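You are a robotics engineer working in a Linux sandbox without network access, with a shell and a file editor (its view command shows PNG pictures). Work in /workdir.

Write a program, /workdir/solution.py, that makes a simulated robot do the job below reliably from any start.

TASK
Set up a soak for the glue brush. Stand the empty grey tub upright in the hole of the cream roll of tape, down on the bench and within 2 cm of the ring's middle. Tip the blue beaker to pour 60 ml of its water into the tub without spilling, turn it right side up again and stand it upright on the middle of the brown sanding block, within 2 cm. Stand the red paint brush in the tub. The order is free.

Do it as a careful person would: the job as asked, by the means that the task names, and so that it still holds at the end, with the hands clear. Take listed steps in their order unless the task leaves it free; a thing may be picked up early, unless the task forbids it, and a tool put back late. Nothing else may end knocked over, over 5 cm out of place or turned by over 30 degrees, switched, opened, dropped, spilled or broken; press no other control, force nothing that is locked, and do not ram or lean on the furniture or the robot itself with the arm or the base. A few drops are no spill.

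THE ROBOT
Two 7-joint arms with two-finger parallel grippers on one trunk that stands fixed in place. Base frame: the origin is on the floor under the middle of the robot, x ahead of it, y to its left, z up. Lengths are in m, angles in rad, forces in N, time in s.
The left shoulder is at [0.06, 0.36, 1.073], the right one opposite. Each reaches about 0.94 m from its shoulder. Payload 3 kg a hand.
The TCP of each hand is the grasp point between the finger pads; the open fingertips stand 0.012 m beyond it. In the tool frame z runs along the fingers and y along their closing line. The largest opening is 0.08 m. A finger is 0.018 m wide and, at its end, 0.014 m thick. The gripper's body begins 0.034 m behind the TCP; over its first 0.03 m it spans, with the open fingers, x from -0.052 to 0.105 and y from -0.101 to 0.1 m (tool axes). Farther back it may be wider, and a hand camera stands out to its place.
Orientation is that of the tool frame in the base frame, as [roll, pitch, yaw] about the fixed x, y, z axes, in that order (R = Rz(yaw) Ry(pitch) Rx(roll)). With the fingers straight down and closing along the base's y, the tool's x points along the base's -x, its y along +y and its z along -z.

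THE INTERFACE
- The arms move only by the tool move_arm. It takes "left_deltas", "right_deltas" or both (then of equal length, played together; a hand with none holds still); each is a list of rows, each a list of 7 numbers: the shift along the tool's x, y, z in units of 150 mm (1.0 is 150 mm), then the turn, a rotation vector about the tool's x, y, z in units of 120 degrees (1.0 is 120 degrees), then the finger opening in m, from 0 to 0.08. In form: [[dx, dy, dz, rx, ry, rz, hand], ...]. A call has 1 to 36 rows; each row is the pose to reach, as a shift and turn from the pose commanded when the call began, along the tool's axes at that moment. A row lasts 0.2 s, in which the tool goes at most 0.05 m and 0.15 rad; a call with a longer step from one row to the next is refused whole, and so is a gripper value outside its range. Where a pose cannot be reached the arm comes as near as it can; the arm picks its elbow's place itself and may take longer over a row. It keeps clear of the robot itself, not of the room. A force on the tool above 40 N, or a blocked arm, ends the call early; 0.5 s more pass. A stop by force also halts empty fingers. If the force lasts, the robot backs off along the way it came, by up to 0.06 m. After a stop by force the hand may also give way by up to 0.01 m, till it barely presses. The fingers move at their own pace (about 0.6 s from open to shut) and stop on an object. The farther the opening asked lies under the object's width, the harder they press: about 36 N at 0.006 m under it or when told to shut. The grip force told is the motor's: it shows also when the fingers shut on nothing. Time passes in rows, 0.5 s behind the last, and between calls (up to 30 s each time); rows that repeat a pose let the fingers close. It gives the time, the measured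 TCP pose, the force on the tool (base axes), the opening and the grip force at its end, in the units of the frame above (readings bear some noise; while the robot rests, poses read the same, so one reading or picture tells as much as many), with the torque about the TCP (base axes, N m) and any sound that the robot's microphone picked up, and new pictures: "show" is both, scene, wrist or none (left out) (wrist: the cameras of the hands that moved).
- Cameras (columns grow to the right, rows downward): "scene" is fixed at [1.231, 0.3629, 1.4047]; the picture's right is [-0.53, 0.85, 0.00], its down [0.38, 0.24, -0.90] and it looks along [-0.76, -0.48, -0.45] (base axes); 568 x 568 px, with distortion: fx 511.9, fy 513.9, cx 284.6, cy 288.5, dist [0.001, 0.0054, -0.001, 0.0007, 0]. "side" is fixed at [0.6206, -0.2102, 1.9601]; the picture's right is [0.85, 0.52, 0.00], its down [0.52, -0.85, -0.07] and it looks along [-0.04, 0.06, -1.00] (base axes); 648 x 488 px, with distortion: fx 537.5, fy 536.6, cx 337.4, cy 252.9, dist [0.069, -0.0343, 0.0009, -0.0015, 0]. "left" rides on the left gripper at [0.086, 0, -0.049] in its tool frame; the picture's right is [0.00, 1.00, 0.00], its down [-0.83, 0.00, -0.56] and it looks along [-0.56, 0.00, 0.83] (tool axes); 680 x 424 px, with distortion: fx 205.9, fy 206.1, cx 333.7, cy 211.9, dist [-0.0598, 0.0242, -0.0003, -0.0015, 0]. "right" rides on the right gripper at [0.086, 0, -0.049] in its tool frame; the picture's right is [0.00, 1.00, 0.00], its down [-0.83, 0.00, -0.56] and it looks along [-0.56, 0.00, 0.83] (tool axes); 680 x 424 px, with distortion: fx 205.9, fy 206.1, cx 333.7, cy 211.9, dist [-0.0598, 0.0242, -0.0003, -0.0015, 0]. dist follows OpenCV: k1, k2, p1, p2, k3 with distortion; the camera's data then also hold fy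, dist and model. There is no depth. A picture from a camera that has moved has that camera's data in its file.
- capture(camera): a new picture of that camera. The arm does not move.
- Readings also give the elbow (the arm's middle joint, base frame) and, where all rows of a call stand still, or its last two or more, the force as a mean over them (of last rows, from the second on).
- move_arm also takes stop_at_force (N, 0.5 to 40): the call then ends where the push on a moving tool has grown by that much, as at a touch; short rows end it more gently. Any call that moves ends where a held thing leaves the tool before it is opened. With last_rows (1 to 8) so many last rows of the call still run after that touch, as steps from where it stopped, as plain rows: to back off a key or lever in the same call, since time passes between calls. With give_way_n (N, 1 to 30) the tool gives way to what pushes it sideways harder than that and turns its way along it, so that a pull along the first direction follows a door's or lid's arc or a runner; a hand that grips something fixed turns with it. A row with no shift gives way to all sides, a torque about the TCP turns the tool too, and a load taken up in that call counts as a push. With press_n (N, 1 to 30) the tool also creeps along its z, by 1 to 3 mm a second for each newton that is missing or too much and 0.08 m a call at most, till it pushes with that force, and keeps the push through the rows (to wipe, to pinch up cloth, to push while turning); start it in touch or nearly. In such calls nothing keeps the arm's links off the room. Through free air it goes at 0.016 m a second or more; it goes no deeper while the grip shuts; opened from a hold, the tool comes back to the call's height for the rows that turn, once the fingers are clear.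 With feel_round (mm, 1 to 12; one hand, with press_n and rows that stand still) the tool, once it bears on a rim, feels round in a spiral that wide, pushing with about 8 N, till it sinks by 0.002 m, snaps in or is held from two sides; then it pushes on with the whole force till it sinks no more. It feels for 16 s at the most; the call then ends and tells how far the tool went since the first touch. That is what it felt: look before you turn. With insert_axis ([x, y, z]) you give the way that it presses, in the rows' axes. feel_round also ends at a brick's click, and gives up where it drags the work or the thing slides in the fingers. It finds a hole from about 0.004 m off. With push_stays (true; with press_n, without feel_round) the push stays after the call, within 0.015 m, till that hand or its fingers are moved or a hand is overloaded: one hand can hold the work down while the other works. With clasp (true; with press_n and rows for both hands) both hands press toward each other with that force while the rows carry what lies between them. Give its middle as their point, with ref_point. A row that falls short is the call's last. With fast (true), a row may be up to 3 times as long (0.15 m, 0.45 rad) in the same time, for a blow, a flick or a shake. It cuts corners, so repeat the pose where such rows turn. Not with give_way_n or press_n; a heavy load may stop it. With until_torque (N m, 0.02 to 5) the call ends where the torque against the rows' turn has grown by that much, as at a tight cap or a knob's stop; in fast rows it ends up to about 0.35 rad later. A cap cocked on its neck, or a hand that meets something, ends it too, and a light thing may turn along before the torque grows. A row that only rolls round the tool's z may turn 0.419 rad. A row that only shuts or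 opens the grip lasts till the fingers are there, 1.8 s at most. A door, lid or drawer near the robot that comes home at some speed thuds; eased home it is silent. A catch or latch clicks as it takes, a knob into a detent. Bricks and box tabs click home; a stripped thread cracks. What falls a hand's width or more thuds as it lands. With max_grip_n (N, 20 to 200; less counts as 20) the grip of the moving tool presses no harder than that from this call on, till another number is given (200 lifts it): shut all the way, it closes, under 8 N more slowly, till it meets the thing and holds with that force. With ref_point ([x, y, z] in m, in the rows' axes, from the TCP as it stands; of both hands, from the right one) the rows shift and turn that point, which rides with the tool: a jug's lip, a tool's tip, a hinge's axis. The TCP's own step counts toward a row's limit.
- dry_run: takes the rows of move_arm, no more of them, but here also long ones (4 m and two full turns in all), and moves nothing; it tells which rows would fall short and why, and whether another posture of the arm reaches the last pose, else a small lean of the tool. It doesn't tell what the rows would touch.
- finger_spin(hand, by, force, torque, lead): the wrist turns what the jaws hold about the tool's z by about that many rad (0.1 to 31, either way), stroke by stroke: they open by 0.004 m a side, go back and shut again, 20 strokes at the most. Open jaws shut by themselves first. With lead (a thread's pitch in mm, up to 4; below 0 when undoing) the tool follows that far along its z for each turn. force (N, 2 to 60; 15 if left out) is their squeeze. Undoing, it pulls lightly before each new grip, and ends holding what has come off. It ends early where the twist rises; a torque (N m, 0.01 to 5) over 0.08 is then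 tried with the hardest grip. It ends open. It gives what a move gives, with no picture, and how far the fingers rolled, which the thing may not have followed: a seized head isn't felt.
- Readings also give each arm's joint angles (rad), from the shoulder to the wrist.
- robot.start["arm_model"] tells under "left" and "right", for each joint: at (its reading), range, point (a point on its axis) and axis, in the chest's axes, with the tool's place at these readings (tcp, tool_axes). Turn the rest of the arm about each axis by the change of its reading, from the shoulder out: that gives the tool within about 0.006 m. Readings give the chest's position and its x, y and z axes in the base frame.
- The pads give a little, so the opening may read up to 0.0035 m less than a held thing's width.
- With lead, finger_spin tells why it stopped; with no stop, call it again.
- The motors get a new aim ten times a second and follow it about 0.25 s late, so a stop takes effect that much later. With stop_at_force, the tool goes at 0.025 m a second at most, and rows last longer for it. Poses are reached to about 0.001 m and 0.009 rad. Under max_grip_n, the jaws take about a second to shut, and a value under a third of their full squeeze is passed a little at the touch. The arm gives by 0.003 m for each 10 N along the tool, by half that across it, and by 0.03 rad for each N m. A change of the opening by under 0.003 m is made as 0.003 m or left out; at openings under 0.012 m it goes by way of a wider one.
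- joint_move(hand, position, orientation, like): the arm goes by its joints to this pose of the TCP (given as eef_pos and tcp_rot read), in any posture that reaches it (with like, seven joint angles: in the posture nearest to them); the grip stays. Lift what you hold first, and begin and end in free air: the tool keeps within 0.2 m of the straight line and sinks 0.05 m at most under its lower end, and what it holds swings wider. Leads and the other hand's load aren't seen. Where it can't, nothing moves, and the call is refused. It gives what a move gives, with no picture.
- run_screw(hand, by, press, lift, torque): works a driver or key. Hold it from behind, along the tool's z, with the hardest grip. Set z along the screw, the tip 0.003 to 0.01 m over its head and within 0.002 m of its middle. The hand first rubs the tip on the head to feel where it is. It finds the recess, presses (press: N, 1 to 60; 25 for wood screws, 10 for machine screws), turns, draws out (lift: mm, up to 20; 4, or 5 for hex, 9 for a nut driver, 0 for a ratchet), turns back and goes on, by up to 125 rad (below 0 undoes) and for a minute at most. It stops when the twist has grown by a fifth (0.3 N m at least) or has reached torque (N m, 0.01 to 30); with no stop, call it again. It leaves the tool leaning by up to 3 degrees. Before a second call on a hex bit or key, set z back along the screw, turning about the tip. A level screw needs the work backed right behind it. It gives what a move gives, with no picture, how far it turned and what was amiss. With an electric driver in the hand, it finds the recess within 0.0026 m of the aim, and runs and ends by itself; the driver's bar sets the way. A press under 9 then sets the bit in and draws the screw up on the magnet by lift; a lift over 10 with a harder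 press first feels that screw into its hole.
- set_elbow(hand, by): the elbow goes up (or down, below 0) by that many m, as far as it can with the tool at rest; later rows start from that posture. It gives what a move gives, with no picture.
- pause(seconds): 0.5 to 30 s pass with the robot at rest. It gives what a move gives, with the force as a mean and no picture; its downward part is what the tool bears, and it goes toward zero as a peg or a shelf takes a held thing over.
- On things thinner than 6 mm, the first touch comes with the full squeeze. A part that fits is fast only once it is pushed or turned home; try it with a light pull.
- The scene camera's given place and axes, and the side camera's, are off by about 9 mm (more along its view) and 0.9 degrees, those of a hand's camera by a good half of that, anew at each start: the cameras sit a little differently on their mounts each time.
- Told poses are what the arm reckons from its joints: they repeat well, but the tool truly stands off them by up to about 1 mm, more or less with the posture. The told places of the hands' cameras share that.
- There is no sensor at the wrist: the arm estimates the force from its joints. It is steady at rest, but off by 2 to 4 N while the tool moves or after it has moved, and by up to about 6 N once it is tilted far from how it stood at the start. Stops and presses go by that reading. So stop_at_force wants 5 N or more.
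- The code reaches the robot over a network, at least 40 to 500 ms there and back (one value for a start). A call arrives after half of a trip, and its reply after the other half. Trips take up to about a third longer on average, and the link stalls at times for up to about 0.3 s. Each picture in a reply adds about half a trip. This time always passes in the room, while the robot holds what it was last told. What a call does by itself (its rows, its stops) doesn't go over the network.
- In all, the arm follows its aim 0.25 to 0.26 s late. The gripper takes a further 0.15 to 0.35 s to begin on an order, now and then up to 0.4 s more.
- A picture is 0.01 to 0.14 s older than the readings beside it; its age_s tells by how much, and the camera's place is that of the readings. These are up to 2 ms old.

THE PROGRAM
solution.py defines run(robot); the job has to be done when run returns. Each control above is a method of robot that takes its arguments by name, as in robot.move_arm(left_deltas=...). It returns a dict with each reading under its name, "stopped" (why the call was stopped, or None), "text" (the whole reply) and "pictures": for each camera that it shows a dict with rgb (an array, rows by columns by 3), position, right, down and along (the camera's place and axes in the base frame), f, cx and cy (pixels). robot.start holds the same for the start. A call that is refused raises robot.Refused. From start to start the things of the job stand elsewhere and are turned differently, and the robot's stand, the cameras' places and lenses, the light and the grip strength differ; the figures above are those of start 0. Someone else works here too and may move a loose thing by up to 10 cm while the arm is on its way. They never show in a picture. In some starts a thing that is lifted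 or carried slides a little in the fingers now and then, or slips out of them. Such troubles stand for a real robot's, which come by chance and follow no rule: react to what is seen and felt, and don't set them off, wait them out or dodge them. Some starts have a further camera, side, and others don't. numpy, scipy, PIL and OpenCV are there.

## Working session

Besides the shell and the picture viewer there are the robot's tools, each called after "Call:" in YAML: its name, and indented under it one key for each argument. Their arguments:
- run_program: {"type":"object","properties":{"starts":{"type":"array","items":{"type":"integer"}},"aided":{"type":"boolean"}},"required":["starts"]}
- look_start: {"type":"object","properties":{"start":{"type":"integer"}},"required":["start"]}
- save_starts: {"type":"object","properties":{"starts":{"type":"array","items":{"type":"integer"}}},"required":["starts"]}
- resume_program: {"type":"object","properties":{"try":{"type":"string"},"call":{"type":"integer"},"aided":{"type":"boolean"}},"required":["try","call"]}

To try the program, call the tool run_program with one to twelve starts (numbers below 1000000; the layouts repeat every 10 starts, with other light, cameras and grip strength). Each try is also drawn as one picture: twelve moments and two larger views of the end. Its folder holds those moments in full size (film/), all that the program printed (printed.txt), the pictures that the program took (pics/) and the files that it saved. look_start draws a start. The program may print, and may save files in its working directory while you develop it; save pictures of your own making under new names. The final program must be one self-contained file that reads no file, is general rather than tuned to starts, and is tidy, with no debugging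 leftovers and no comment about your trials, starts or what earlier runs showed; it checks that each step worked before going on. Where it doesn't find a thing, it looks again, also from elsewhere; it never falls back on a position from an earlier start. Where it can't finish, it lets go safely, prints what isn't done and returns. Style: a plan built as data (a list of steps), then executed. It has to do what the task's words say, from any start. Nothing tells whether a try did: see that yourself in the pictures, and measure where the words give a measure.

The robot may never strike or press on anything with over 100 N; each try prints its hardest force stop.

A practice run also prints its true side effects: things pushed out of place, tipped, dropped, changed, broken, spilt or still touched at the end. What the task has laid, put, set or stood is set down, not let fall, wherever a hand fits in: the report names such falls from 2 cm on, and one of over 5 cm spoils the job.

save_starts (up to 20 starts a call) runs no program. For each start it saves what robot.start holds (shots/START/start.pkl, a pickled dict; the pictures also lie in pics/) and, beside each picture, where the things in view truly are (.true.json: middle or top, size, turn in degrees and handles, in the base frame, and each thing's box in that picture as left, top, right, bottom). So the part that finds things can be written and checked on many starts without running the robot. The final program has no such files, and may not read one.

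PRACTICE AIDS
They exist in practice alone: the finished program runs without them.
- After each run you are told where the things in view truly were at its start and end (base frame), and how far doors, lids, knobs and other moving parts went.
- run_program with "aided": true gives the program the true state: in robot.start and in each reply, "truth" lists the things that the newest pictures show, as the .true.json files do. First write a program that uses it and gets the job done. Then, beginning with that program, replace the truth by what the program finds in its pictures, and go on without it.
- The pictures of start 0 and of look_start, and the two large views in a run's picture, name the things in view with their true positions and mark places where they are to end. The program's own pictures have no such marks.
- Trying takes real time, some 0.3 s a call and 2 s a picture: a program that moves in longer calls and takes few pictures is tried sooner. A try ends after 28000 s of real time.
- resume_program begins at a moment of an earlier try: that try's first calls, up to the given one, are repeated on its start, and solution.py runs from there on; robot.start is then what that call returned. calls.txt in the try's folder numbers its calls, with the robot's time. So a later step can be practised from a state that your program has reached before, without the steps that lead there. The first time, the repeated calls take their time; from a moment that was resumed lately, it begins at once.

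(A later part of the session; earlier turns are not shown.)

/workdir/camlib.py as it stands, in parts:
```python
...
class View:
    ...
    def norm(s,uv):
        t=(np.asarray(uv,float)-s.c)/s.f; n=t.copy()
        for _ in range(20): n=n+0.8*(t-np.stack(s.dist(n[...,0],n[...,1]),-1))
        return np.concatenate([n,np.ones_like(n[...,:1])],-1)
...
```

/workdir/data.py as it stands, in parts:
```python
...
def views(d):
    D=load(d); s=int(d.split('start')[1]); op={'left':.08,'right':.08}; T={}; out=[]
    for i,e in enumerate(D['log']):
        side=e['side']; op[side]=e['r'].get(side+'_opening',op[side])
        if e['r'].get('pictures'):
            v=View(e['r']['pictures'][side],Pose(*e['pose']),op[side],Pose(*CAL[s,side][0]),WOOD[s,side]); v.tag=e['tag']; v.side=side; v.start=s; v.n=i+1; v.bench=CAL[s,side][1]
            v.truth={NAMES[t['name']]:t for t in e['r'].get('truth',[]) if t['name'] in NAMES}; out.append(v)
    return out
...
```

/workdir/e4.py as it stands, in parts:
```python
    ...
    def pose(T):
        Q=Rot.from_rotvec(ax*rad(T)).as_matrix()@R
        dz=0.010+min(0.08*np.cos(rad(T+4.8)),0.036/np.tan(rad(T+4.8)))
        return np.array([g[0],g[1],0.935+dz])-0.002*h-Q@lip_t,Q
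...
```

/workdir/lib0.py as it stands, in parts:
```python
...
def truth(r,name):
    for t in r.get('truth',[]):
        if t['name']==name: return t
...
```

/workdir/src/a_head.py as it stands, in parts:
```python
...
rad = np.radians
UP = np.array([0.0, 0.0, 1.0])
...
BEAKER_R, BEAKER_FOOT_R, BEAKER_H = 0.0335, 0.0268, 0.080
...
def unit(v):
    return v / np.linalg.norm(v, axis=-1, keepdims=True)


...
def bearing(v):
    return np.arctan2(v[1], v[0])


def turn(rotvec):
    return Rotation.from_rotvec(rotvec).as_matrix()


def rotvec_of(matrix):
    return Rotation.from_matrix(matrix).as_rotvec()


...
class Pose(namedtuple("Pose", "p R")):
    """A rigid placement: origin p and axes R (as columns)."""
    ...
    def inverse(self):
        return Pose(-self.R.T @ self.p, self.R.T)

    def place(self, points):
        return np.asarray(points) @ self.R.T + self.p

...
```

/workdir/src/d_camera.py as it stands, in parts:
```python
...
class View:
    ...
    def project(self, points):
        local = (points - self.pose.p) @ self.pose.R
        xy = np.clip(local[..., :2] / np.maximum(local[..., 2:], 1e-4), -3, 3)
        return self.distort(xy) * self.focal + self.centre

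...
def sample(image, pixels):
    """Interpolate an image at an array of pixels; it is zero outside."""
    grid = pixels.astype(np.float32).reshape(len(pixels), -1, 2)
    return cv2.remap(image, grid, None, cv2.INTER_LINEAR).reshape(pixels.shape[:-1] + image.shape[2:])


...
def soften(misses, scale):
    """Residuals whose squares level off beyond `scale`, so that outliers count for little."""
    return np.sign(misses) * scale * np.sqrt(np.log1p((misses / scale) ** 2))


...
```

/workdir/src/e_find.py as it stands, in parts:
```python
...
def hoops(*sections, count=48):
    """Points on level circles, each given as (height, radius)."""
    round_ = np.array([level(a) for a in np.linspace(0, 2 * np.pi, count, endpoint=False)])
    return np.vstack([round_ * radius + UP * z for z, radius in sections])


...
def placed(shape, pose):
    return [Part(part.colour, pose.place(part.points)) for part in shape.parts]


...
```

View /workdir/v/a.png

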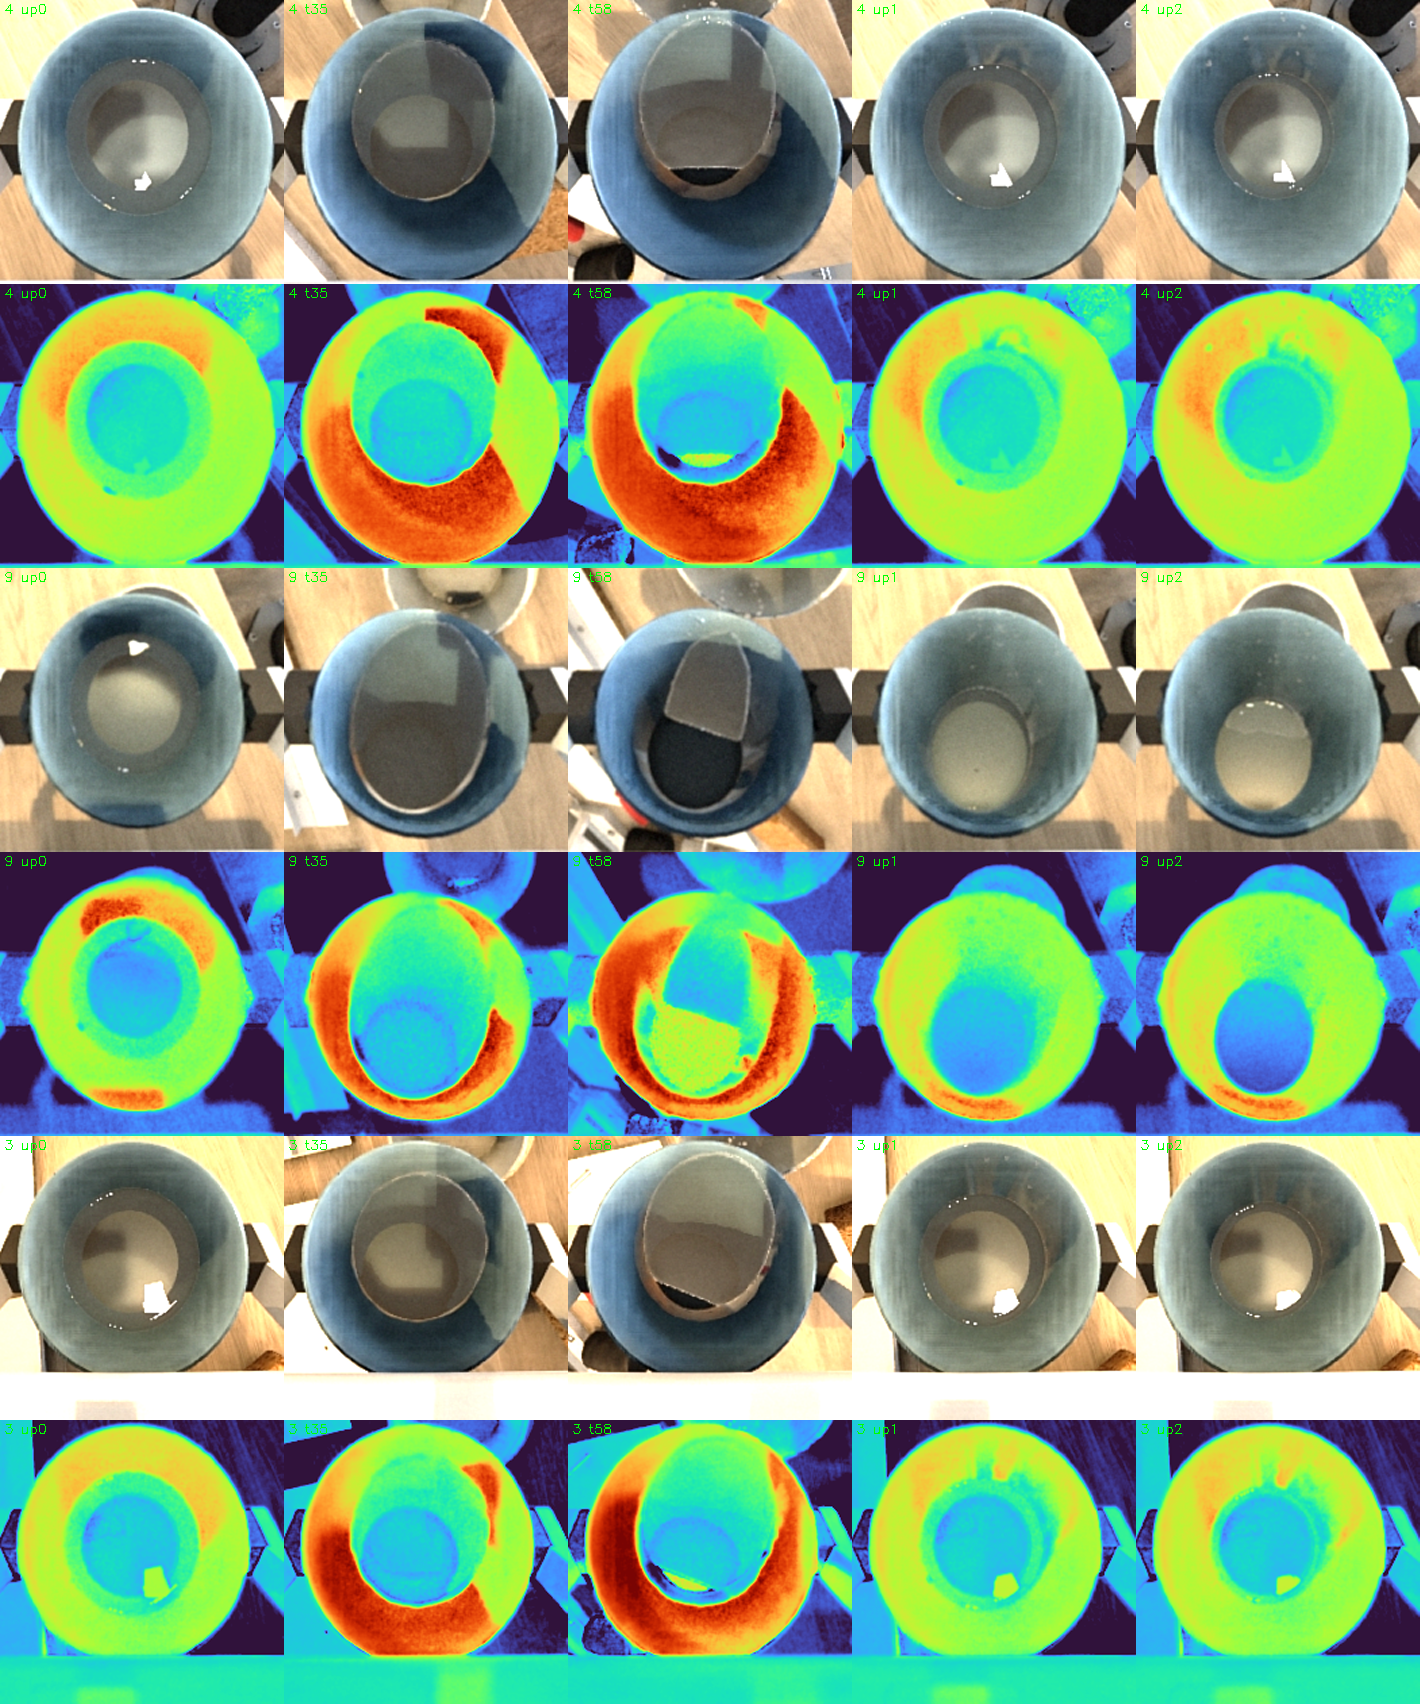

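```bash
cd /workdir && cat > src/f_water.py <<'E'
# ---------------------------------------------------------------- things in the hand, and the water

BEAKER_FLOOR, BEAKER_BORE, BEAKER_TAPER = 0.004, 0.0248, 0.084
WATER_INDEX = 1.33
ROUND = hoops((0, 1), count=120)


def slid(held, x):
    """A pose in the tool's frame after a slide x[:3] and a turn x[3] between the pads."""
    return Pose(x[:3], turn([0, x[3], 0])) @ held


def track(view, shape, held, slack):
    """Where a held thing is now, from where it was last seen in the hand; gives the pose and the fit."""
    spread = np.array([0.01, 0.001, 0.01, slack])

    def attempt(x):
        return fit(view.in_hand, lambda x: placed(shape, view.tool @ slid(held, x)), spread,
                   [9, 5, 2.9, 2, 1.5], np.array(x, float))

    best = attempt([0, 0, 0, 0])
    if best.support < 0.75:
        shifts = [[0.01 * np.cos(a), 0, 0.01 * np.sin(a), 0] for a in np.arange(6) * np.pi / 3]
        others = map(attempt, shifts + [[0, 0, 0, slack], [0, 0, 0, -slack]])
        best = max([best, *others], key=lambda result: result.support)
    return slid(held, best.x), best


def bore(z):
    return BEAKER_BORE + BEAKER_TAPER * z


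def water_volume(tilt, depth):
    """What the tilted beaker holds when the surface crosses its axis at `depth`."""
    z = BEAKER_FLOOR + (np.arange(400) + 0.5) / 400 * (BEAKER_H - BEAKER_FLOOR)
    edge = np.clip((z - depth) / (bore(z) * np.tan(max(tilt, 0.01))), -1, 1)
    areas = bore(z) ** 2 * (np.arccos(edge) - edge * np.sqrt(1 - edge ** 2))
    return 1e6 * areas.mean() * (BEAKER_H - BEAKER_FLOOR)


def retained(tilt):
    """What stays in the beaker at this tilt."""
    return water_volume(tilt, BEAKER_H - bore(BEAKER_H) * np.tan(tilt))


def tilt_retaining(volume):
    return brentq(lambda tilt: retained(tilt) - np.clip(volume, 1, 150), rad(5), rad(89))


def tilt_of(pose):
    return np.arccos(np.clip(pose.R[2, 2], -1, 1))


def water_marks(view, beaker, depth):
    """Pixels of the waterline and, bent by the surface, of the floor's edge."""
    up = beaker.R[2]
    z = (depth * up[2] - BEAKER_BORE * ROUND @ up) / (up[2] + BEAKER_TAPER * ROUND @ up)
    z = np.clip(z, BEAKER_FLOOR, BEAKER_H)[:, None]
    line = beaker.place(ROUND * bore(z) + UP * z)
    floor = beaker.place(ROUND * bore(BEAKER_FLOOR) + UP * BEAKER_FLOOR)
    surface = beaker.place(UP * depth)[2]
    above, below = view.pose.p[2] - surface, np.maximum(0, surface - floor[:, 2])
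    aside, share = np.linalg.norm((floor - view.pose.p)[:, :2], axis=1), 1 / WATER_INDEX
    for _ in range(3):
        slant = np.arctan2(aside, above + share * below)
        share = np.cos(slant) / np.sqrt(WATER_INDEX ** 2 - np.sin(slant) ** 2)
    return view.project(np.array([line, floor + UP * ((1 - share) * below)[:, None]]))


def read_water(view, held, dry):
    """The beaker's pose in the hand, the depth of its water and how well the picture bears them out.

    The wall looks greyer under water, and the floor greyer still; `dry` weights the waterline's points.
    """
    warmth, mouth = np.ascontiguousarray(view.tones[..., 1]), held.place(UP * BEAKER_H)
    trust = np.array([dry, np.ones(len(ROUND))])

    def turned(x):
        spin = turn([x[2], x[1], 0])
        return Pose(mouth + spin @ (held.p - mouth), spin @ held.R)

    def marks(x):
        return water_marks(view, view.tool @ turned(x), x[0])

    def steps(pixels, offsets):
        """The outward normals, and how steeply the warmth falls along them."""
        normals = unit(pixels - pixels.mean(1, keepdims=True))
        line = pixels[:, :, None] + normals[:, :, None] * offsets[:, None]
        return normals, sample(warmth, line - normals[:, :, None] * 0.7) - sample(warmth, line + normals[:, :, None] * 0.7)

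    def evidence(x):
        return (trust * np.tanh(steps(marks(x), np.zeros(1))[1][..., 0] / 0.1)).sum(1) / trust.sum(1)

    x = np.array([0.0, 0.0, 0.0])
    x = max(([depth, angle, 0] for depth in np.arange(0.014, 0.07, 0.002) for angle in rad(np.arange(-24, 25))),
            key=lambda x: evidence(x).sum())
    offsets = np.arange(-2, 2.1, 0.25)
    for _ in range(3):
        pixels = marks(x)
        normals, falls = steps(pixels, offsets)
        peak = np.maximum(0, falls - 0.6 * falls.max(2, keepdims=True).clip(0)) + 1e-9
        edges = pixels + normals * (peak @ offsets / peak.sum(2))[..., None]
        weights = trust * np.clip(falls.max(2) / 0.06, 0, 1)
        x = least_squares(lambda x: (weights * soften(((marks(x) - edges) * normals).sum(2), 0.4)).ravel(),
                          x, x_scale=[0.001, 0.01, 0.01], max_nfev=10).x
    global RES; RES=(((marks(x) - edges) * normals).sum(2),weights,x)
    return turned(x), x[0], evidence(x)


E
cat > w4.py <<'E'
import os; os.environ['SRC']='a_head d_camera e_find f_water'
from data import *
ims=[]
for d in sorted(glob.glob('runs/00[78]_start*')):
    held=None
    for v in views(d):
        if v.tag in('beaker_held','beaker_lift','up0','t20','t35','up1','t35b','up2','block_view','block_near'):
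            t=v.truth['beaker']
            if held is None:
                held=v.tool.inverse()@Pose(np.array(t['centre'])-UP*0.04,turn(UP*bearing(v.tool.R[:,2]))); h0=held
            t0=time.time(); held,r=track(v,SHAPES['beaker'],held,0.001)
            dry=np.ones(120) if v.tag in('beaker_held','beaker_lift','up0','t20','t35') else 1.*(ROUND[:,0]<0)
            held,depth,ev=read_water(v,held,dry); B=v.tool@held
            res,w,x=RES
            print(v.start,v.tag.ljust(12),'sup %.2f'%r.support,'mouth',(held.place(UP*.08)-h0.place(UP*.08))*1000,'turn',np.degrees(rotvec_of(held.R@h0.R.T))[:2],'tilt %.1f/%d'%(np.degrees(tilt_of(B)),t['tilt']),'err',(B.place(UP*.04)-t['centre'])*1000,'d %.1f V %.1f'%(depth*1000,water_volume(tilt_of(B),depth)),ev,'res',(res*w).sum(1)/w.sum(1),'%.1fs'%(time.time()-t0))
E
python3 w4.py
```

```text
Traceback (most recent call last):
  File "/workdir/w4.py", line 14, in <module>
    res,w,x=RES
            ^^^
NameError: name 'RES' is not defined
```

```bash
cd /workdir && sed -i 's/res,w,x=RES/res,w,x=sys.modules["data"].RES/' w4.py && python3 w4.py
```

```text
1 beaker_held  sup 0.82 mouth [ 1.84 -1.23 -0.97] turn [-0.01  0.23] tilt 0.2/0 err [1.22 0.24 2.08] d 44.8 V 92.5 [0.67 0.36] res [-0.02  0.64] 0.3s
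1 beaker_lift  sup 0.85 mouth [ 2.3  -1.29 -1.02] turn [-0.2   0.06] tilt 0.3/0 err [1.84 0.36 1.92] d 44.7 V 92.2 [0.66 0.35] res [0.01 0.81] 0.3s
1 up0          sup 0.90 mouth [ 1.51 -0.7  -1.6 ] turn [-0.69  0.52] tilt 0.9/0 err [1.33 0.16 1.64] d 45.2 V 93.7 [0.66 0.37] res [0.07 0.73] 0.3s
1 t20          sup 0.97 mouth [ 1.54 -0.81 -1.71] turn [-0.23  0.18] tilt 19.8/20 err [ 0.22 -0.54  2.41] d 44.8 V 92.9 [0.68 0.57] res [-0.12  0.51] 0.3s
1 t35          sup 0.92 mouth [ 1.06 -0.47 -1.44] turn [ 1.07 -1.9 ] tilt 37.0/35 err [1.08 0.85 2.08] d 43.7 V 91.4 [0.79 0.29] res [-0.05 -0.33] 0.3s
1 up1          sup 0.92 mouth [ 1.69 -0.42 -0.98] turn [-1.17 -0.01] tilt 0.5/0 err [0.56 0.32 1.75] d 37.8 V 75.0 [0.52 0.35] res [-0.15  0.81] 0.3s
1 t35b         sup 0.94 mouth [ 1.21 -0.95 -1.31] turn [ 1.27 -4.06] tilt 39.3/35 err [1.92 1.88 3.78] d 36.3 V 73.2 [0.78 0.3 ] res [-0.04 -0.35] 0.3s
1 up2          sup 0.94 mouth [ 2.45 -0.63 -0.25] turn [-0.69 -0.24] tilt 0.5/0 err [ 0.44 -0.5   2.34] d 26.1 V 47.2 [0.49 0.36] res [-0.11  0.91] 0.3s
1 block_view   sup 0.78 mouth [ 2.09 -1.   -1.02] turn [-0.9   0.34] tilt 0.4/0 err [0.89 0.42 2.61] d 24.8 V 44.3 [0.64 0.32] res [-0.12  0.56] 0.3s
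1 block_near   sup 0.80 mouth [ 1.87 -1.06 -0.62] turn [-0.87  0.56] tilt 0.5/0 err [ 1.   -0.19  2.23] d 25.3 V 45.3 [0.66 0.4 ] res [-0.07  0.71] 0.3s
3 beaker_held  sup 0.89 mouth [ 1.71 -1.61 -1.08] turn [0.12 0.37] tilt 0.4/0 err [1.39 0.9  2.02] d 42.8 V 87.5 [0.54 0.47] res [0.16 0.39] 0.3s
3 beaker_lift  sup 0.92 mouth [ 1.26 -1.38 -0.89] turn [0.24 0.41] tilt 0.4/0 err [1.55 0.73 1.54] d 42.9 V 87.6 [0.53 0.46] res [0.16 0.28] 0.3s
3 up0          sup 0.90 mouth [ 1.32 -1.05 -1.43] turn [-0.97  0.53] tilt 0.9/0 err [1.35 0.31 2.27] d 43.0 V 87.9 [0.55 0.46] res [0.17 0.28] 0.3s
3 t20          sup 0.98 mouth [ 1.52 -1.16 -1.46] turn [-0.27  0.48] tilt 19.6/20 err [ 1.18 -0.36  2.3 ] d 43.1 V 88.7 [0.56 0.68] res [-0.08  0.07] 0.3s
3 t35          sup 0.97 mouth [ 1.05 -1.01 -1.1 ] turn [ 0.3  -0.81] tilt 36.1/35 err [ 1.03 -0.54  1.95] d 42.0 V 87.1 [0.75 0.62] res [ 0.08 -0.12] 0.3s
3 up1          sup 0.93 mouth [ 1.35 -0.77 -1.17] turn [-0.81  1.04] tilt 0.8/0 err [ 0.96 -0.33  1.44] d 10.6 V 13.3 [0.43 0.35] res [ 0.05 -0.79] 0.3s
3 t35b         sup 0.98 mouth [ 0.92 -0.89 -0.92] turn [-0.42 -0.03] tilt 35.0/35 err [ 0.4  -0.32  1.52] d 27.4 V 51.5 [0.61 0.47] res [0.17 0.41] 0.3s
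3 up2          sup 0.93 mouth [ 1.39 -1.07 -1.51] turn [-1.55  0.38] tilt 0.8/0 err [ 0.87 -0.29  1.67] d 23.8 V 41.9 [0.4  0.39] res [-0.11  0.15] 0.3s
3 block_view   sup 0.89 mouth [ 1.74 -1.49 -0.9 ] turn [-0.91  0.92] tilt 1.0/0 err [1.86 0.48 1.76] d 24.9 V 44.4 [0.49 0.55] res [ 0.07 -0.43] 0.3s
3 block_near   sup 0.94 mouth [ 1.22 -1.89 -0.86] turn [-1.31  0.94] tilt 1.1/0 err [1.42 0.31 1.9 ] d 24.2 V 42.9 [0.48 0.47] res [ 0.02 -0.11] 0.3s
0 beaker_held  sup 0.76 mouth [ 1.26 -1.36 -1.61] turn [-0.96  0.04] tilt 0.5/0 err [0.7  1.06 1.9 ] d 46.6 V 97.2 [0.47 0.42] res [0.1  0.47] 0.6s
0 beaker_lift  sup 0.85 mouth [ 1.81 -1.78 -1.45] turn [-0.66 -0.28] tilt 0.5/0 err [0.33 1.25 1.89] d 46.0 V 95.6 [0.48 0.44] res [0.1  0.67] 0.3s
0 up0          sup 0.80 mouth [ 3.51 -1.3  -3.13] turn [1.25 0.43] tilt 1.1/2 err [0.81 0.22 1.63] d 46.9 V 98.0 [0.47 0.45] res [0.19 0.68] 0.3s
0 t20          sup 0.82 mouth [ 4.48 -0.8  -3.22] turn [2.38 0.26] tilt 20.1/20 err [ 1.01 -0.6   1.86] d 45.5 V 94.7 [0.43 0.6 ] res [-0.06  0.04] 0.3s
0 t35          sup 0.89 mouth [ 6.68 -0.76 -3.77] turn [ 3.15 -0.17] tilt 35.6/32 err [0.23 1.46 2.97] d 44.3 V 92.9 [0.64 0.27] res [-0.   -0.58] 0.3s
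0 up1          sup 0.80 mouth [ 6.31 -0.32 -3.97] turn [2.23 3.5 ] tilt 3.6/5 err [0.21 0.16 1.63] d 41.7 V 84.8 [0.18 0.47] res [-0.35  0.43] 0.3s
0 t35b         sup 0.89 mouth [ 6.21 -0.87 -4.57] turn [3.83 3.52] tilt 32.5/32 err [1.18 0.01 2.05] d 26.8 V 49.8 [0.53 0.55] res [-0.4   0.28] 0.3s
0 up2          sup 0.76 mouth [ 7.31 -0.28 -4.95] turn [ 3.65 10.55] tilt 10.7/7 err [ 0.86 -2.67  1.99] d 16.3 V 25.5 [0.22 0.23] res [ 0.3  -0.05] 0.3s
0 block_view   sup 0.68 mouth [ 7.45 -1.02 -5.61] turn [ 4.47 11.27] tilt 11.5/7 err [ 3.18 -0.13  2.25] d 14.4 V 21.6 [0.32 0.3 ] res [ 0.21 -0.36] 0.6s
0 block_near   sup 0.81 mouth [ 6.68 -1.61 -6.54] turn [ 5.17 11.53] tilt 11.8/7 err [2.3  0.96 2.3 ] d 14.9 V 22.5 [0.27 0.28] res [ 0.   -0.04] 0.3s
12 beaker_held  sup 0.90 mouth [ 0.88  1.87 -0.39] turn [0.44 0.07] tilt 0.2/0 err [-1.59 -0.69  0.95] d 41.8 V 84.8 [0.54 0.44] res [-0.03  0.78] 0.3s
12 beaker_lift  sup 0.84 mouth [ 0.75  1.92 -0.19] turn [ 0.57 -0.15] tilt 0.1/0 err [-2.06 -0.19  0.87] d 41.7 V 84.6 [0.5  0.41] res [-0.09  0.71] 0.3s
12 up0          sup 0.85 mouth [1.1  1.52 0.38] turn [ 0.39 -0.1 ] tilt 0.5/0 err [-1.92 -0.2   1.15] d 41.6 V 84.5 [0.55 0.42] res [-0.05  0.76] 0.3s
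12 t20          sup 0.88 mouth [1.32 1.66 0.43] turn [0.53 0.32] tilt 19.5/20 err [-1.5  -0.25  0.28] d 43.0 V 88.4 [0.74 0.61] res [0.13 0.6 ] 0.3s
12 t35          sup 0.93 mouth [ 1.33  1.22 -0.45] turn [ 2.28 -2.18] tilt 37.3/35 err [-0.63  0.71  2.21] d 41.0 V 84.6 [0.82 0.3 ] res [ 0.09 -0.59] 0.3s
12 up1          sup 0.85 mouth [1.35 1.83 1.06] turn [ 0.4  -0.94] tilt 1.0/0 err [-1.34  0.14  0.34] d 33.9 V 65.4 [0.3  0.42] res [-0.34  0.56] 0.3s
12 t35b         sup 0.95 mouth [ 1.33  1.36 -0.23] turn [ 0.2  -0.32] tilt 35.5/35 err [-1.5   0.    0.68] d 25.2 V 46.5 [0.82 0.54] res [0.02 0.29] 0.3s
12 up2          sup 0.85 mouth [1.23 1.49 0.7 ] turn [-0.   -0.44] tilt 0.5/0 err [-1.82  0.33  0.91] d 23.0 V 40.2 [0.35 0.41] res [-0.28  0.63] 0.3s
12 block_view   sup 0.80 mouth [1.62 1.57 0.15] turn [-0.04  0.12] tilt 0.2/1 err [-1.34 -0.76  0.73] d 24.8 V 44.3 [0.53 0.6 ] res [-0.04  0.21] 0.3s
12 block_near   sup 0.92 mouth [1.56 1.57 0.14] turn [-0.51 -0.06] tilt 0.2/1 err [-1.41 -0.81  0.3 ] d 25.6 V 46.0 [0.53 0.61] res [ 0.   -0.19] 0.6s
4 beaker_held  sup 0.81 mouth [2.47 1.05 0.56] turn [-0.13  0.19] tilt 0.2/0 err [-1.46 -1.58  1.85] d 43.1 V 88.1 [0.63 0.38] res [-0.1   0.63] 0.3s
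4 beaker_lift  sup 0.79 mouth [2.23 0.95 0.66] turn [0.41 0.23] tilt 0.3/0 err [-0.77 -1.84  1.8 ] d 43.1 V 88.3 [0.64 0.36] res [-0.07  0.83] 0.3s
4 up0          sup 0.85 mouth [2.4  0.88 0.56] turn [ 0.56 -0.2 ] tilt 0.5/0 err [-1.02 -1.1   1.42] d 43.1 V 88.1 [0.61 0.36] res [0.04 0.87] 0.3s
4 t20          sup 0.98 mouth [ 2.95  1.04 -0.11] turn [0.75 0.1 ] tilt 20.1/20 err [-1.51 -1.83  1.5 ] d 43.8 V 90.4 [0.79 0.55] res [0.05 0.53] 0.3s
4 t35          sup 0.91 mouth [ 2.61  1.06 -0.29] turn [ 0.16 -1.06] tilt 36.0/35 err [-1.14 -0.52  1.65] d 41.9 V 86.7 [0.83 0.48] res [ 0.13 -0.25] 0.3s
4 up1          sup 0.87 mouth [2.9  0.55 0.34] turn [-0.58 -0.63] tilt 0.7/0 err [-1.23 -0.79  2.04] d 35.9 V 70.2 [0.49 0.37] res [0.02 0.71] 0.3s
4 t35b         sup 0.91 mouth [ 2.75  0.49 -0.11] turn [-0.34 -0.59] tilt 36.0/35 err [-1.47 -1.    1.83] d 24.9 V 45.8 [0.78 0.48] res [ 0.04 -0.05] 0.3s
4 up2          sup 0.86 mouth [2.71 0.9  0.53] turn [-0.55 -0.47] tilt 0.5/0 err [-0.68 -0.81  1.58] d 23.4 V 41.0 [0.52 0.37] res [-0.17  0.72] 0.3s
4 block_view   sup 0.86 mouth [1.86 1.15 0.49] turn [0.21 0.33] tilt 0.3/0 err [-0.62 -1.07  1.27] d 24.7 V 43.9 [0.6  0.39] res [-0.04  0.57] 0.3s
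4 block_near   sup 0.87 mouth [2.21 1.16 0.81] turn [0.1  0.42] tilt 0.4/0 err [-1.06 -1.49  1.11] d 24.4 V 43.3 [0.61 0.38] res [-0.08  0.5 ] 0.3s
5 beaker_held  sup 0.98 mouth [ 0.42 -0.16 -1.28] turn [-0.32  0.69] tilt 0.7/0 err [-0.07  0.41  1.  ] d 42.0 V 85.4 [0.66 0.36] res [0.08 0.57] 0.3s
5 beaker_lift  sup 0.77 mouth [ 1.39 -0.02 -1.37] turn [-0.23  0.54] tilt 0.6/0 err [-0.2   1.    1.89] d 41.7 V 84.6 [0.66 0.35] res [-0.    0.77] 0.3s
5 up0          sup 0.92 mouth [ 1.    0.35 -1.12] turn [-0.7   0.95] tilt 0.9/0 err [0.48 0.1  0.41] d 42.3 V 86.2 [0.66 0.4 ] res [0.01 0.5 ] 0.3s
5 t20          sup 0.88 mouth [ 1.38  0.22 -1.29] turn [-0.35  0.52] tilt 19.5/20 err [ 0.08 -0.29  1.79] d 42.1 V 86.1 [0.68 0.47] res [0.03 0.68] 0.3s
5 t35          sup 0.85 mouth [ 0.93 -0.16 -0.99] turn [-0.17 -0.29] tilt 35.1/35 err [0.05 0.27 1.25] d 41.5 V 85.6 [0.83 0.43] res [0.05 0.11] 0.3s
5 up1          sup 0.91 mouth [ 0.73  0.2  -0.8 ] turn [-0.78  0.7 ] tilt 0.8/0 err [0.42 0.23 1.03] d 35.7 V 69.8 [0.39 0.4 ] res [-0.18  0.56] 0.3s
5 t35b         sup 0.88 mouth [ 0.85  0.24 -1.2 ] turn [-2.66  1.21] tilt 33.6/35 err [-0.8   0.42  0.76] d 32.2 V 62.6 [0.76 0.35] res [0.18 0.3 ] 0.3s
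5 up2          sup 0.88 mouth [ 0.61  0.1  -1.33] turn [-1.12  1.11] tilt 1.0/0 err [0.55 1.14 0.68] d 26.0 V 47.0 [0.49 0.37] res [-0.14  0.65] 0.3s
5 block_view   sup 0.87 mouth [ 0.5  -0.41 -1.26] turn [-1.01  1.02] tilt 1.1/0 err [-0.17  1.19  0.67] d 25.5 V 45.9 [0.67 0.36] res [-0.09  0.41] 0.3s
5 block_near   sup 0.87 mouth [ 0.79 -0.52 -1.59] turn [-1.11  0.86] tilt 1.0/0 err [0.31 1.32 1.18] d 25.5 V 45.8 [0.7  0.32] res [-0.03  0.46] 0.3s
6 beaker_held  sup 0.86 mouth [ 1.73 -1.68 -1.46] turn [-0.62  0.12] tilt 0.3/0 err [1.29 0.75 2.23] d 45.5 V 94.3 [0.61 0.36] res [-0.02  0.68] 0.3s
6 beaker_lift  sup 0.77 mouth [ 1.57 -2.44 -1.62] turn [-0.76  0.01] tilt 0.4/0 err [1.88 0.75 1.87] d 45.2 V 93.6 [0.59 0.34] res [-0.08  0.83] 0.3s
6 up0          sup 0.77 mouth [ 1.92 -1.44 -1.86] turn [-1.    0.21] tilt 0.5/0 err [1.85 0.27 2.71] d 45.6 V 94.6 [0.63 0.36] res [-0.07  0.66] 0.3s
6 t20          sup 0.93 mouth [ 1.13 -1.31 -1.95] turn [-0.67 -0.07] tilt 19.7/20 err [1.58 0.04 2.17] d 45.7 V 95.3 [0.63 0.48] res [0.01 0.53] 0.3s
6 t35          sup 0.92 mouth [ 0.9  -1.44 -1.64] turn [ 1.28 -1.95] tilt 36.9/35 err [2.29 0.5  3.22] d 44.4 V 93.2 [0.75 0.37] res [-0.02 -0.46] 0.2s
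6 up1          sup 0.87 mouth [ 1.67 -1.14 -1.25] turn [-0.99 -0.11] tilt 0.5/0 err [1.62 0.04 1.57] d 36.6 V 72.0 [0.43 0.35] res [-0.14  0.66] 0.3s
6 t35b         sup 0.90 mouth [ 1.11 -1.49 -1.57] turn [-1.21 -0.52] tilt 35.4/35 err [ 0.63 -0.75  2.29] d 25.6 V 47.4 [0.75 0.42] res [-0.2   0.17] 0.3s
6 up2          sup 0.77 mouth [ 1.75 -1.25 -1.56] turn [-1.28 -0.02] tilt 0.6/0 err [1.54 0.48 2.02] d 23.8 V 41.9 [0.49 0.32] res [-0.14  0.85] 0.6s
6 block_view   sup 0.88 mouth [ 1.64 -2.34 -0.72] turn [-1.46  0.35] tilt 0.8/0 err [1.99 1.   2.14] d 24.1 V 42.6 [0.71 0.38] res [-0.07  0.55] 0.3s
6 block_near   sup 0.90 mouth [ 1.62 -2.16 -1.16] turn [-1.37  0.31] tilt 0.7/0 err [1.25 1.39 2.32] d 23.9 V 42.2 [0.72 0.36] res [-0.03  0.58] 0.3s
7 beaker_held  sup 0.78 mouth [ 0.75  1.76 -0.64] turn [0.21 0.28] tilt 0.3/0 err [-1.38 -0.96  0.97] d 41.7 V 84.8 [0.55 0.38] res [0.1  0.45] 0.3s
7 beaker_lift  sup 0.78 mouth [ 0.79  1.79 -0.32] turn [0.46 0.45] tilt 0.4/0 err [-1.35 -1.15  0.63] d 41.5 V 84.2 [0.53 0.41] res [0.06 0.49] 0.3s
7 up0          sup 0.82 mouth [ 0.81  0.84 -0.11] turn [-0.04  0.8 ] tilt 0.8/0 err [-1.46  0.53 -0.23] d 41.8 V 84.9 [0.55 0.38] res [0.08 0.49] 0.3s
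7 t20          sup 0.88 mouth [ 1.99  1.05 -0.4 ] turn [-0.02 -0.06] tilt 19.9/20 err [-1.16  0.25  0.85] d 40.7 V 82.5 [0.59 0.46] res [-0.05  0.42] 0.3s
7 t35          sup 0.87 mouth [ 2.17  1.16 -0.27] turn [-0.38 -1.14] tilt 36.0/35 err [-1.36  0.24  1.66] d 40.6 V 83.5 [0.82 0.42] res [ 0.11 -0.12] 0.3s
7 up1          sup 0.81 mouth [1.15 1.24 0.75] turn [-0.11  0.42] tilt 0.2/0 err [-1.79  0.16  0.59] d 36.7 V 72.3 [0.37 0.36] res [-0.13  0.72] 0.3s
7 t35b         sup 0.88 mouth [ 2.23  1.19 -0.62] turn [-1.26  0.94] tilt 34.2/35 err [-2.6  -0.66  0.51] d 31.5 V 61.0 [0.78 0.4 ] res [0.05 0.14] 0.3s
7 up2          sup 0.82 mouth [1.07 1.07 0.52] turn [-0.41  0.83] tilt 1.0/0 err [-0.96  0.31  0.08] d 23.8 V 41.8 [0.35 0.34] res [-0.1   0.64] 0.3s
7 block_view   sup 0.70 mouth [0.63 1.19 0.31] turn [0.44 0.97] tilt 1.2/0 err [-1.74 -0.51  0.52] d 23.5 V 41.3 [0.48 0.5 ] res [-0.12  0.18] 0.6s
7 block_near   sup 0.79 mouth [ 0.8   1.53 -0.13] turn [0.41 0.94] tilt 1.1/0 err [-1.66 -0.16  0.78] d 23.2 V 40.7 [0.48 0.44] res [-0.04  0.28] 0.3s
8 beaker_held  sup 0.94 mouth [ 2.05 -0.67 -1.25] turn [-0.58  0.24] tilt 0.4/0 err [0.47 0.09 2.4 ] d 40.9 V 82.6 [0.6  0.47] res [0.02 0.54] 0.3s
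8 beaker_lift  sup 0.82 mouth [ 2.52 -0.64 -1.12] turn [-0.39  0.05] tilt 0.2/0 err [ 1.03 -0.77  2.23] d 40.4 V 81.4 [0.6  0.45] res [-0.05  0.71] 0.3s
8 up0          sup 0.91 mouth [ 2.26 -0.82 -1.85] turn [-0.43  0.66] tilt 0.7/0 err [ 0.74 -1.03  1.98] d 41.1 V 83.2 [0.62 0.44] res [-0.   0.5] 0.3s
8 t20          sup 0.88 mouth [ 2.01 -0.46 -1.76] turn [0.16 0.15] tilt 20.0/20 err [ 0.51 -1.65  2.12] d 40.8 V 82.8 [0.61 0.55] res [-0.   0.3] 0.3s
8 t35          sup 0.94 mouth [ 1.62 -0.5  -1.59] turn [ 0.04 -1.01] tilt 35.8/35 err [-0.15 -0.63  2.04] d 40.5 V 83.2 [0.81 0.56] res [ 0.06 -0.2 ] 0.3s
8 up1          sup 0.89 mouth [ 2.07 -0.7  -1.36] turn [-0.87  0.32] tilt 0.6/0 err [ 0.81 -1.05  2.16] d 38.7 V 77.3 [0.56 0.44] res [-0.02  0.54] 0.3s
8 t35b         sup 0.94 mouth [ 1.65 -0.64 -1.6 ] turn [-2.2  -4.87] tilt 39.5/35 err [-0.27  2.    3.68] d 27.2 V 51.6 [0.75 0.36] res [-0.09 -0.19] 0.3s
8 up2          sup 0.90 mouth [ 2.65 -0.82 -0.89] turn [-1.27 -0.18] tilt 0.6/0 err [ 0.38 -1.35  2.24] d 26.3 V 47.7 [0.43 0.38] res [-0.16  0.66] 0.3s
8 block_view   sup 0.83 mouth [ 1.84 -1.12 -0.  ] turn [-1.22  0.55] tilt 0.6/0 err [ 1.77 -0.98  1.67] d 26.4 V 47.9 [0.59 0.65] res [ 0.12 -0.11] 0.3s
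8 block_near   sup 0.96 mouth [ 1.99 -0.82 -0.93] turn [-0.59  0.87] tilt 1.1/0 err [ 1.54 -0.23  1.51] d 25.5 V 45.8 [0.61 0.49] res [0.06 0.3 ] 0.3s
9 beaker_held  sup 0.87 mouth [ 2.31 -1.82 -0.75] turn [-0.05  0.21] tilt 0.2/0 err [1.9  0.18 2.38] d 43.8 V 90.0 [0.61 0.52] res [0.05 0.56] 0.3s
9 beaker_lift  sup 0.93 mouth [-9.89 -1.8   6.85] turn [-1.72  0.35] tilt 1.0/1 err [1.48 0.   1.52] d 43.9 V 90.2 [0.58 0.5 ] res [0.06 0.17] 0.6s
9 up0          sup 0.78 mouth [-9.9  -1.58  5.88] turn [-1.93  0.51] tilt 0.9/1 err [ 1.34 -0.39  2.3 ] d 43.7 V 89.6 [0.58 0.48] res [-0.04  0.51] 0.6s
9 t20          sup 0.76 mouth [-9.58 -1.21  5.8 ] turn [-0.93  0.09] tilt 19.5/19 err [ 0.88 -0.92  2.1 ] d 43.2 V 88.8 [0.57 0.57] res [-0.03  0.51] 0.6s
9 t35          sup 0.57 mouth [-12.85  -1.84   3.35] turn [  4.28 -16.13] tilt 50.8/53 err [2.04 1.48 1.76] d 42.9 V 92.4 [0.71 0.37] res [-0.4   0.17] 0.6s
9 up1          sup 0.93 mouth [-9.67 -1.49  5.9 ] turn [  5.22 -17.97] tilt 18.1/18 err [1.88 0.06 2.45] d 15.2 V 23.4 [0.63 0.46] res [0.05 0.03] 0.3s
9 t35b         sup 0.89 mouth [-10.6   -1.44   5.91] turn [  1.87 -17.37] tilt 52.0/53 err [-0.09 -0.54  1.2 ] d 3.3 V 14.7 [0.73 0.42] res [-0.27 -0.21] 0.3s
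9 up2          sup 0.76 mouth [-9.26 -1.7   5.58] turn [  5.59 -17.86] tilt 17.9/18 err [1.79 0.21 2.35] d 5.7 V 5.5 [0.94 0.7 ] res [-0.01 -0.46] 0.3s
9 block_view   sup 0.80 mouth [-8.52 -2.    7.4 ] turn [  9.06 -15.96] tilt 16.2/18 err [ 2.41 -0.27  1.94] d 31.5 V 60.1 [0.24 0.62] res [0.2  0.22] 0.3s
```

```bash
cd /workdir && cat > w5.py <<'E'
import os; os.environ['SRC']='a_head d_camera e_find f_water'
from data import *
print([(t,round(retained(rad(t)),1)) for t in range(44,84,2)])
for d in sorted(glob.glob('runs/00[78]_start*')):
    print(d,[l for l in open(d+'/printed.txt') if l.startswith('pour')])
E
python3 w5.py; grep -E " (up0|t20|t35|t58|up1|t66|t35b|up2) " runs/008_start8/dbg.txt | cut -c1-150;  python3 dl.py '008_start8,008_start12,008_start7' 3 1.6 190,60,490,380 t58 t66 t35b
```

```text
[(44, np.float64(107.9)), (46, np.float64(102.5)), (48, np.float64(96.9)), (50, np.float64(90.8)), (52, np.float64(84.4)), (54, np.float64(77.6)), (56, np.float64(70.5)), (58, np.float64(63.5)), (60, np.float64(56.7)), (62, np.float64(50.1)), (64, np.float64(43.7)), (66, np.float64(37.7)), (68, np.float64(31.9)), (70, np.float64(26.5)), (72, np.float64(21.5)), (74, np.float64(16.8)), (76, np.float64(12.6)), (78, np.float64(8.7)), (80, np.float64(5.4)), (82, np.float64(2.6))]
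runs/007_start1 ['pour [-128.  -20.] 0.6890837407712915\n']
runs/007_start3 ['pour [-121.  -20.] 0.6455053754525424\n']
runs/008_start0 ['pour [-120.  -20.] 0.5673017335998759\n']
runs/008_start12 ['pour [-132.  -20.] 0.6815190188407462\n']
runs/008_start4 ['pour [-122.    0.] 0.6515285127812415\n']
runs/008_start5 ['pour [-124.  -20.] 0.6227758520220736\n']
runs/008_start6 ['pour [-122.  -20.] 0.893653087715248\n']
runs/008_start7 ['pour [-116.    0.] 0.8249220910887592\n']
runs/008_start8 ['pour [-127.  -20.] 0.7385622986237442\n']
runs/008_start9 ['pour [-124.  -20.] 0.6403038418520957\n']
43   look up0 in hand [-18.4   0.3  16.7] tilt 0
44 up0 l t=60.2 [0.7548 0.0205 1.0201] off=[-0.1 -0.6 -0. ] o=0.0655 g=30.7 F=[0.4, 1.2, 0.6] q=[ 0.33  0.75 -0.04  1.19  0.81  1.23  1.22] []
45   look t20 in hand [-19.1   0.7  16.7] tilt 20
46 t20 l t=64.1 [0.7544 0.02   1.0014] off=[ 0.2 -0.1  0.3] o=0.0655 g=31.2 F=[0.8, 0.5, -0.6] q=[ 0.48  0.7  -0.17  1.29  0.67  1.06  1.22] []
47   look t35 in hand [-19.   -0.1  17.1] tilt 35
48 t35 l t=72.3 [0.7498 0.0149 0.992 ] off=[0.  0.4 0.3] o=0.0655 g=31.1 F=[1.1, -1.3, -0.4] q=[ 0.71  0.65 -0.33  1.44  0.37  0.8   1.35] []
49 t35 l t=73.6 [0.7498 0.0149 0.992 ] off=[0.  0.4 0.3] o=0.0655 g=30.8 F=[1.4, -1.2, -0.4] q=[ 0.71  0.65 -0.33  1.44  0.37  0.8   1.35] []
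50   look t58 in hand [-19.7  -0.1  17.5] tilt 58
51 t58 l t=79.6 [0.7533 0.0189 1.0129] off=[-0.  -0.1 -0. ] o=0.0655 g=30.7 F=[1.3, 0.7, 0.2] q=[0.21 0.88 0.05 1.08 1.02 1.42 1.22] []
52   look up1 in hand [-18.9   0.6  17.1] tilt 0
53 up1 l t=84.1 [0.7514 0.017  0.9937] off=[-0.2  0.1  0.1] o=0.0655 g=30.9 F=[1.3, 0.7, 1.3] q=[ 0.61  0.66 -0.24  1.4   0.47  0.87  1.29] []
54 up1 l t=91.2 [0.7472 0.0115 0.9902] off=[-0.2  0.2  0. ] o=0.0651 g=30.7 F=[1.2, -0.5, 0.6] q=[ 0.81  0.66 -0.42  1.49  0.26  0.73  1.42] []
55   look t66 in hand [-19.    0.4  17.4] tilt 66
56 t66 l t=95.8 [0.7543 0.0202 1.0005] off=[ 0.1  0.  -0.4] o=0.0651 g=30.1 F=[0.2, -0.6, 0.8] q=[ 0.48  0.7  -0.17  1.3   0.67  1.06  1.22] []
57   look t35b in hand [-18.8  -0.2  17.4] tilt 35
58 t35b l t=100.6 [0.7529 0.019  1.0127] off=[-0.3 -0.  -0.2] o=0.0651 g=30.2 F=[-1.3, 0.4, 1.0] q=[0.21 0.87 0.04 1.09 1.03 1.42 1.21] []
59   look up2 in hand [-18.8   0.3  16.9] tilt 0
60 up2 l t=107.6 [0.6033 0.4209 1.0133] off=[-0.1 -0.   0.3] o=0.0651 g=30.4 F=[1.4, 0.0, 1.1] q=[-0.12  0.01 -0.19  2.38  1.47  0.92  0.9 ] []
```

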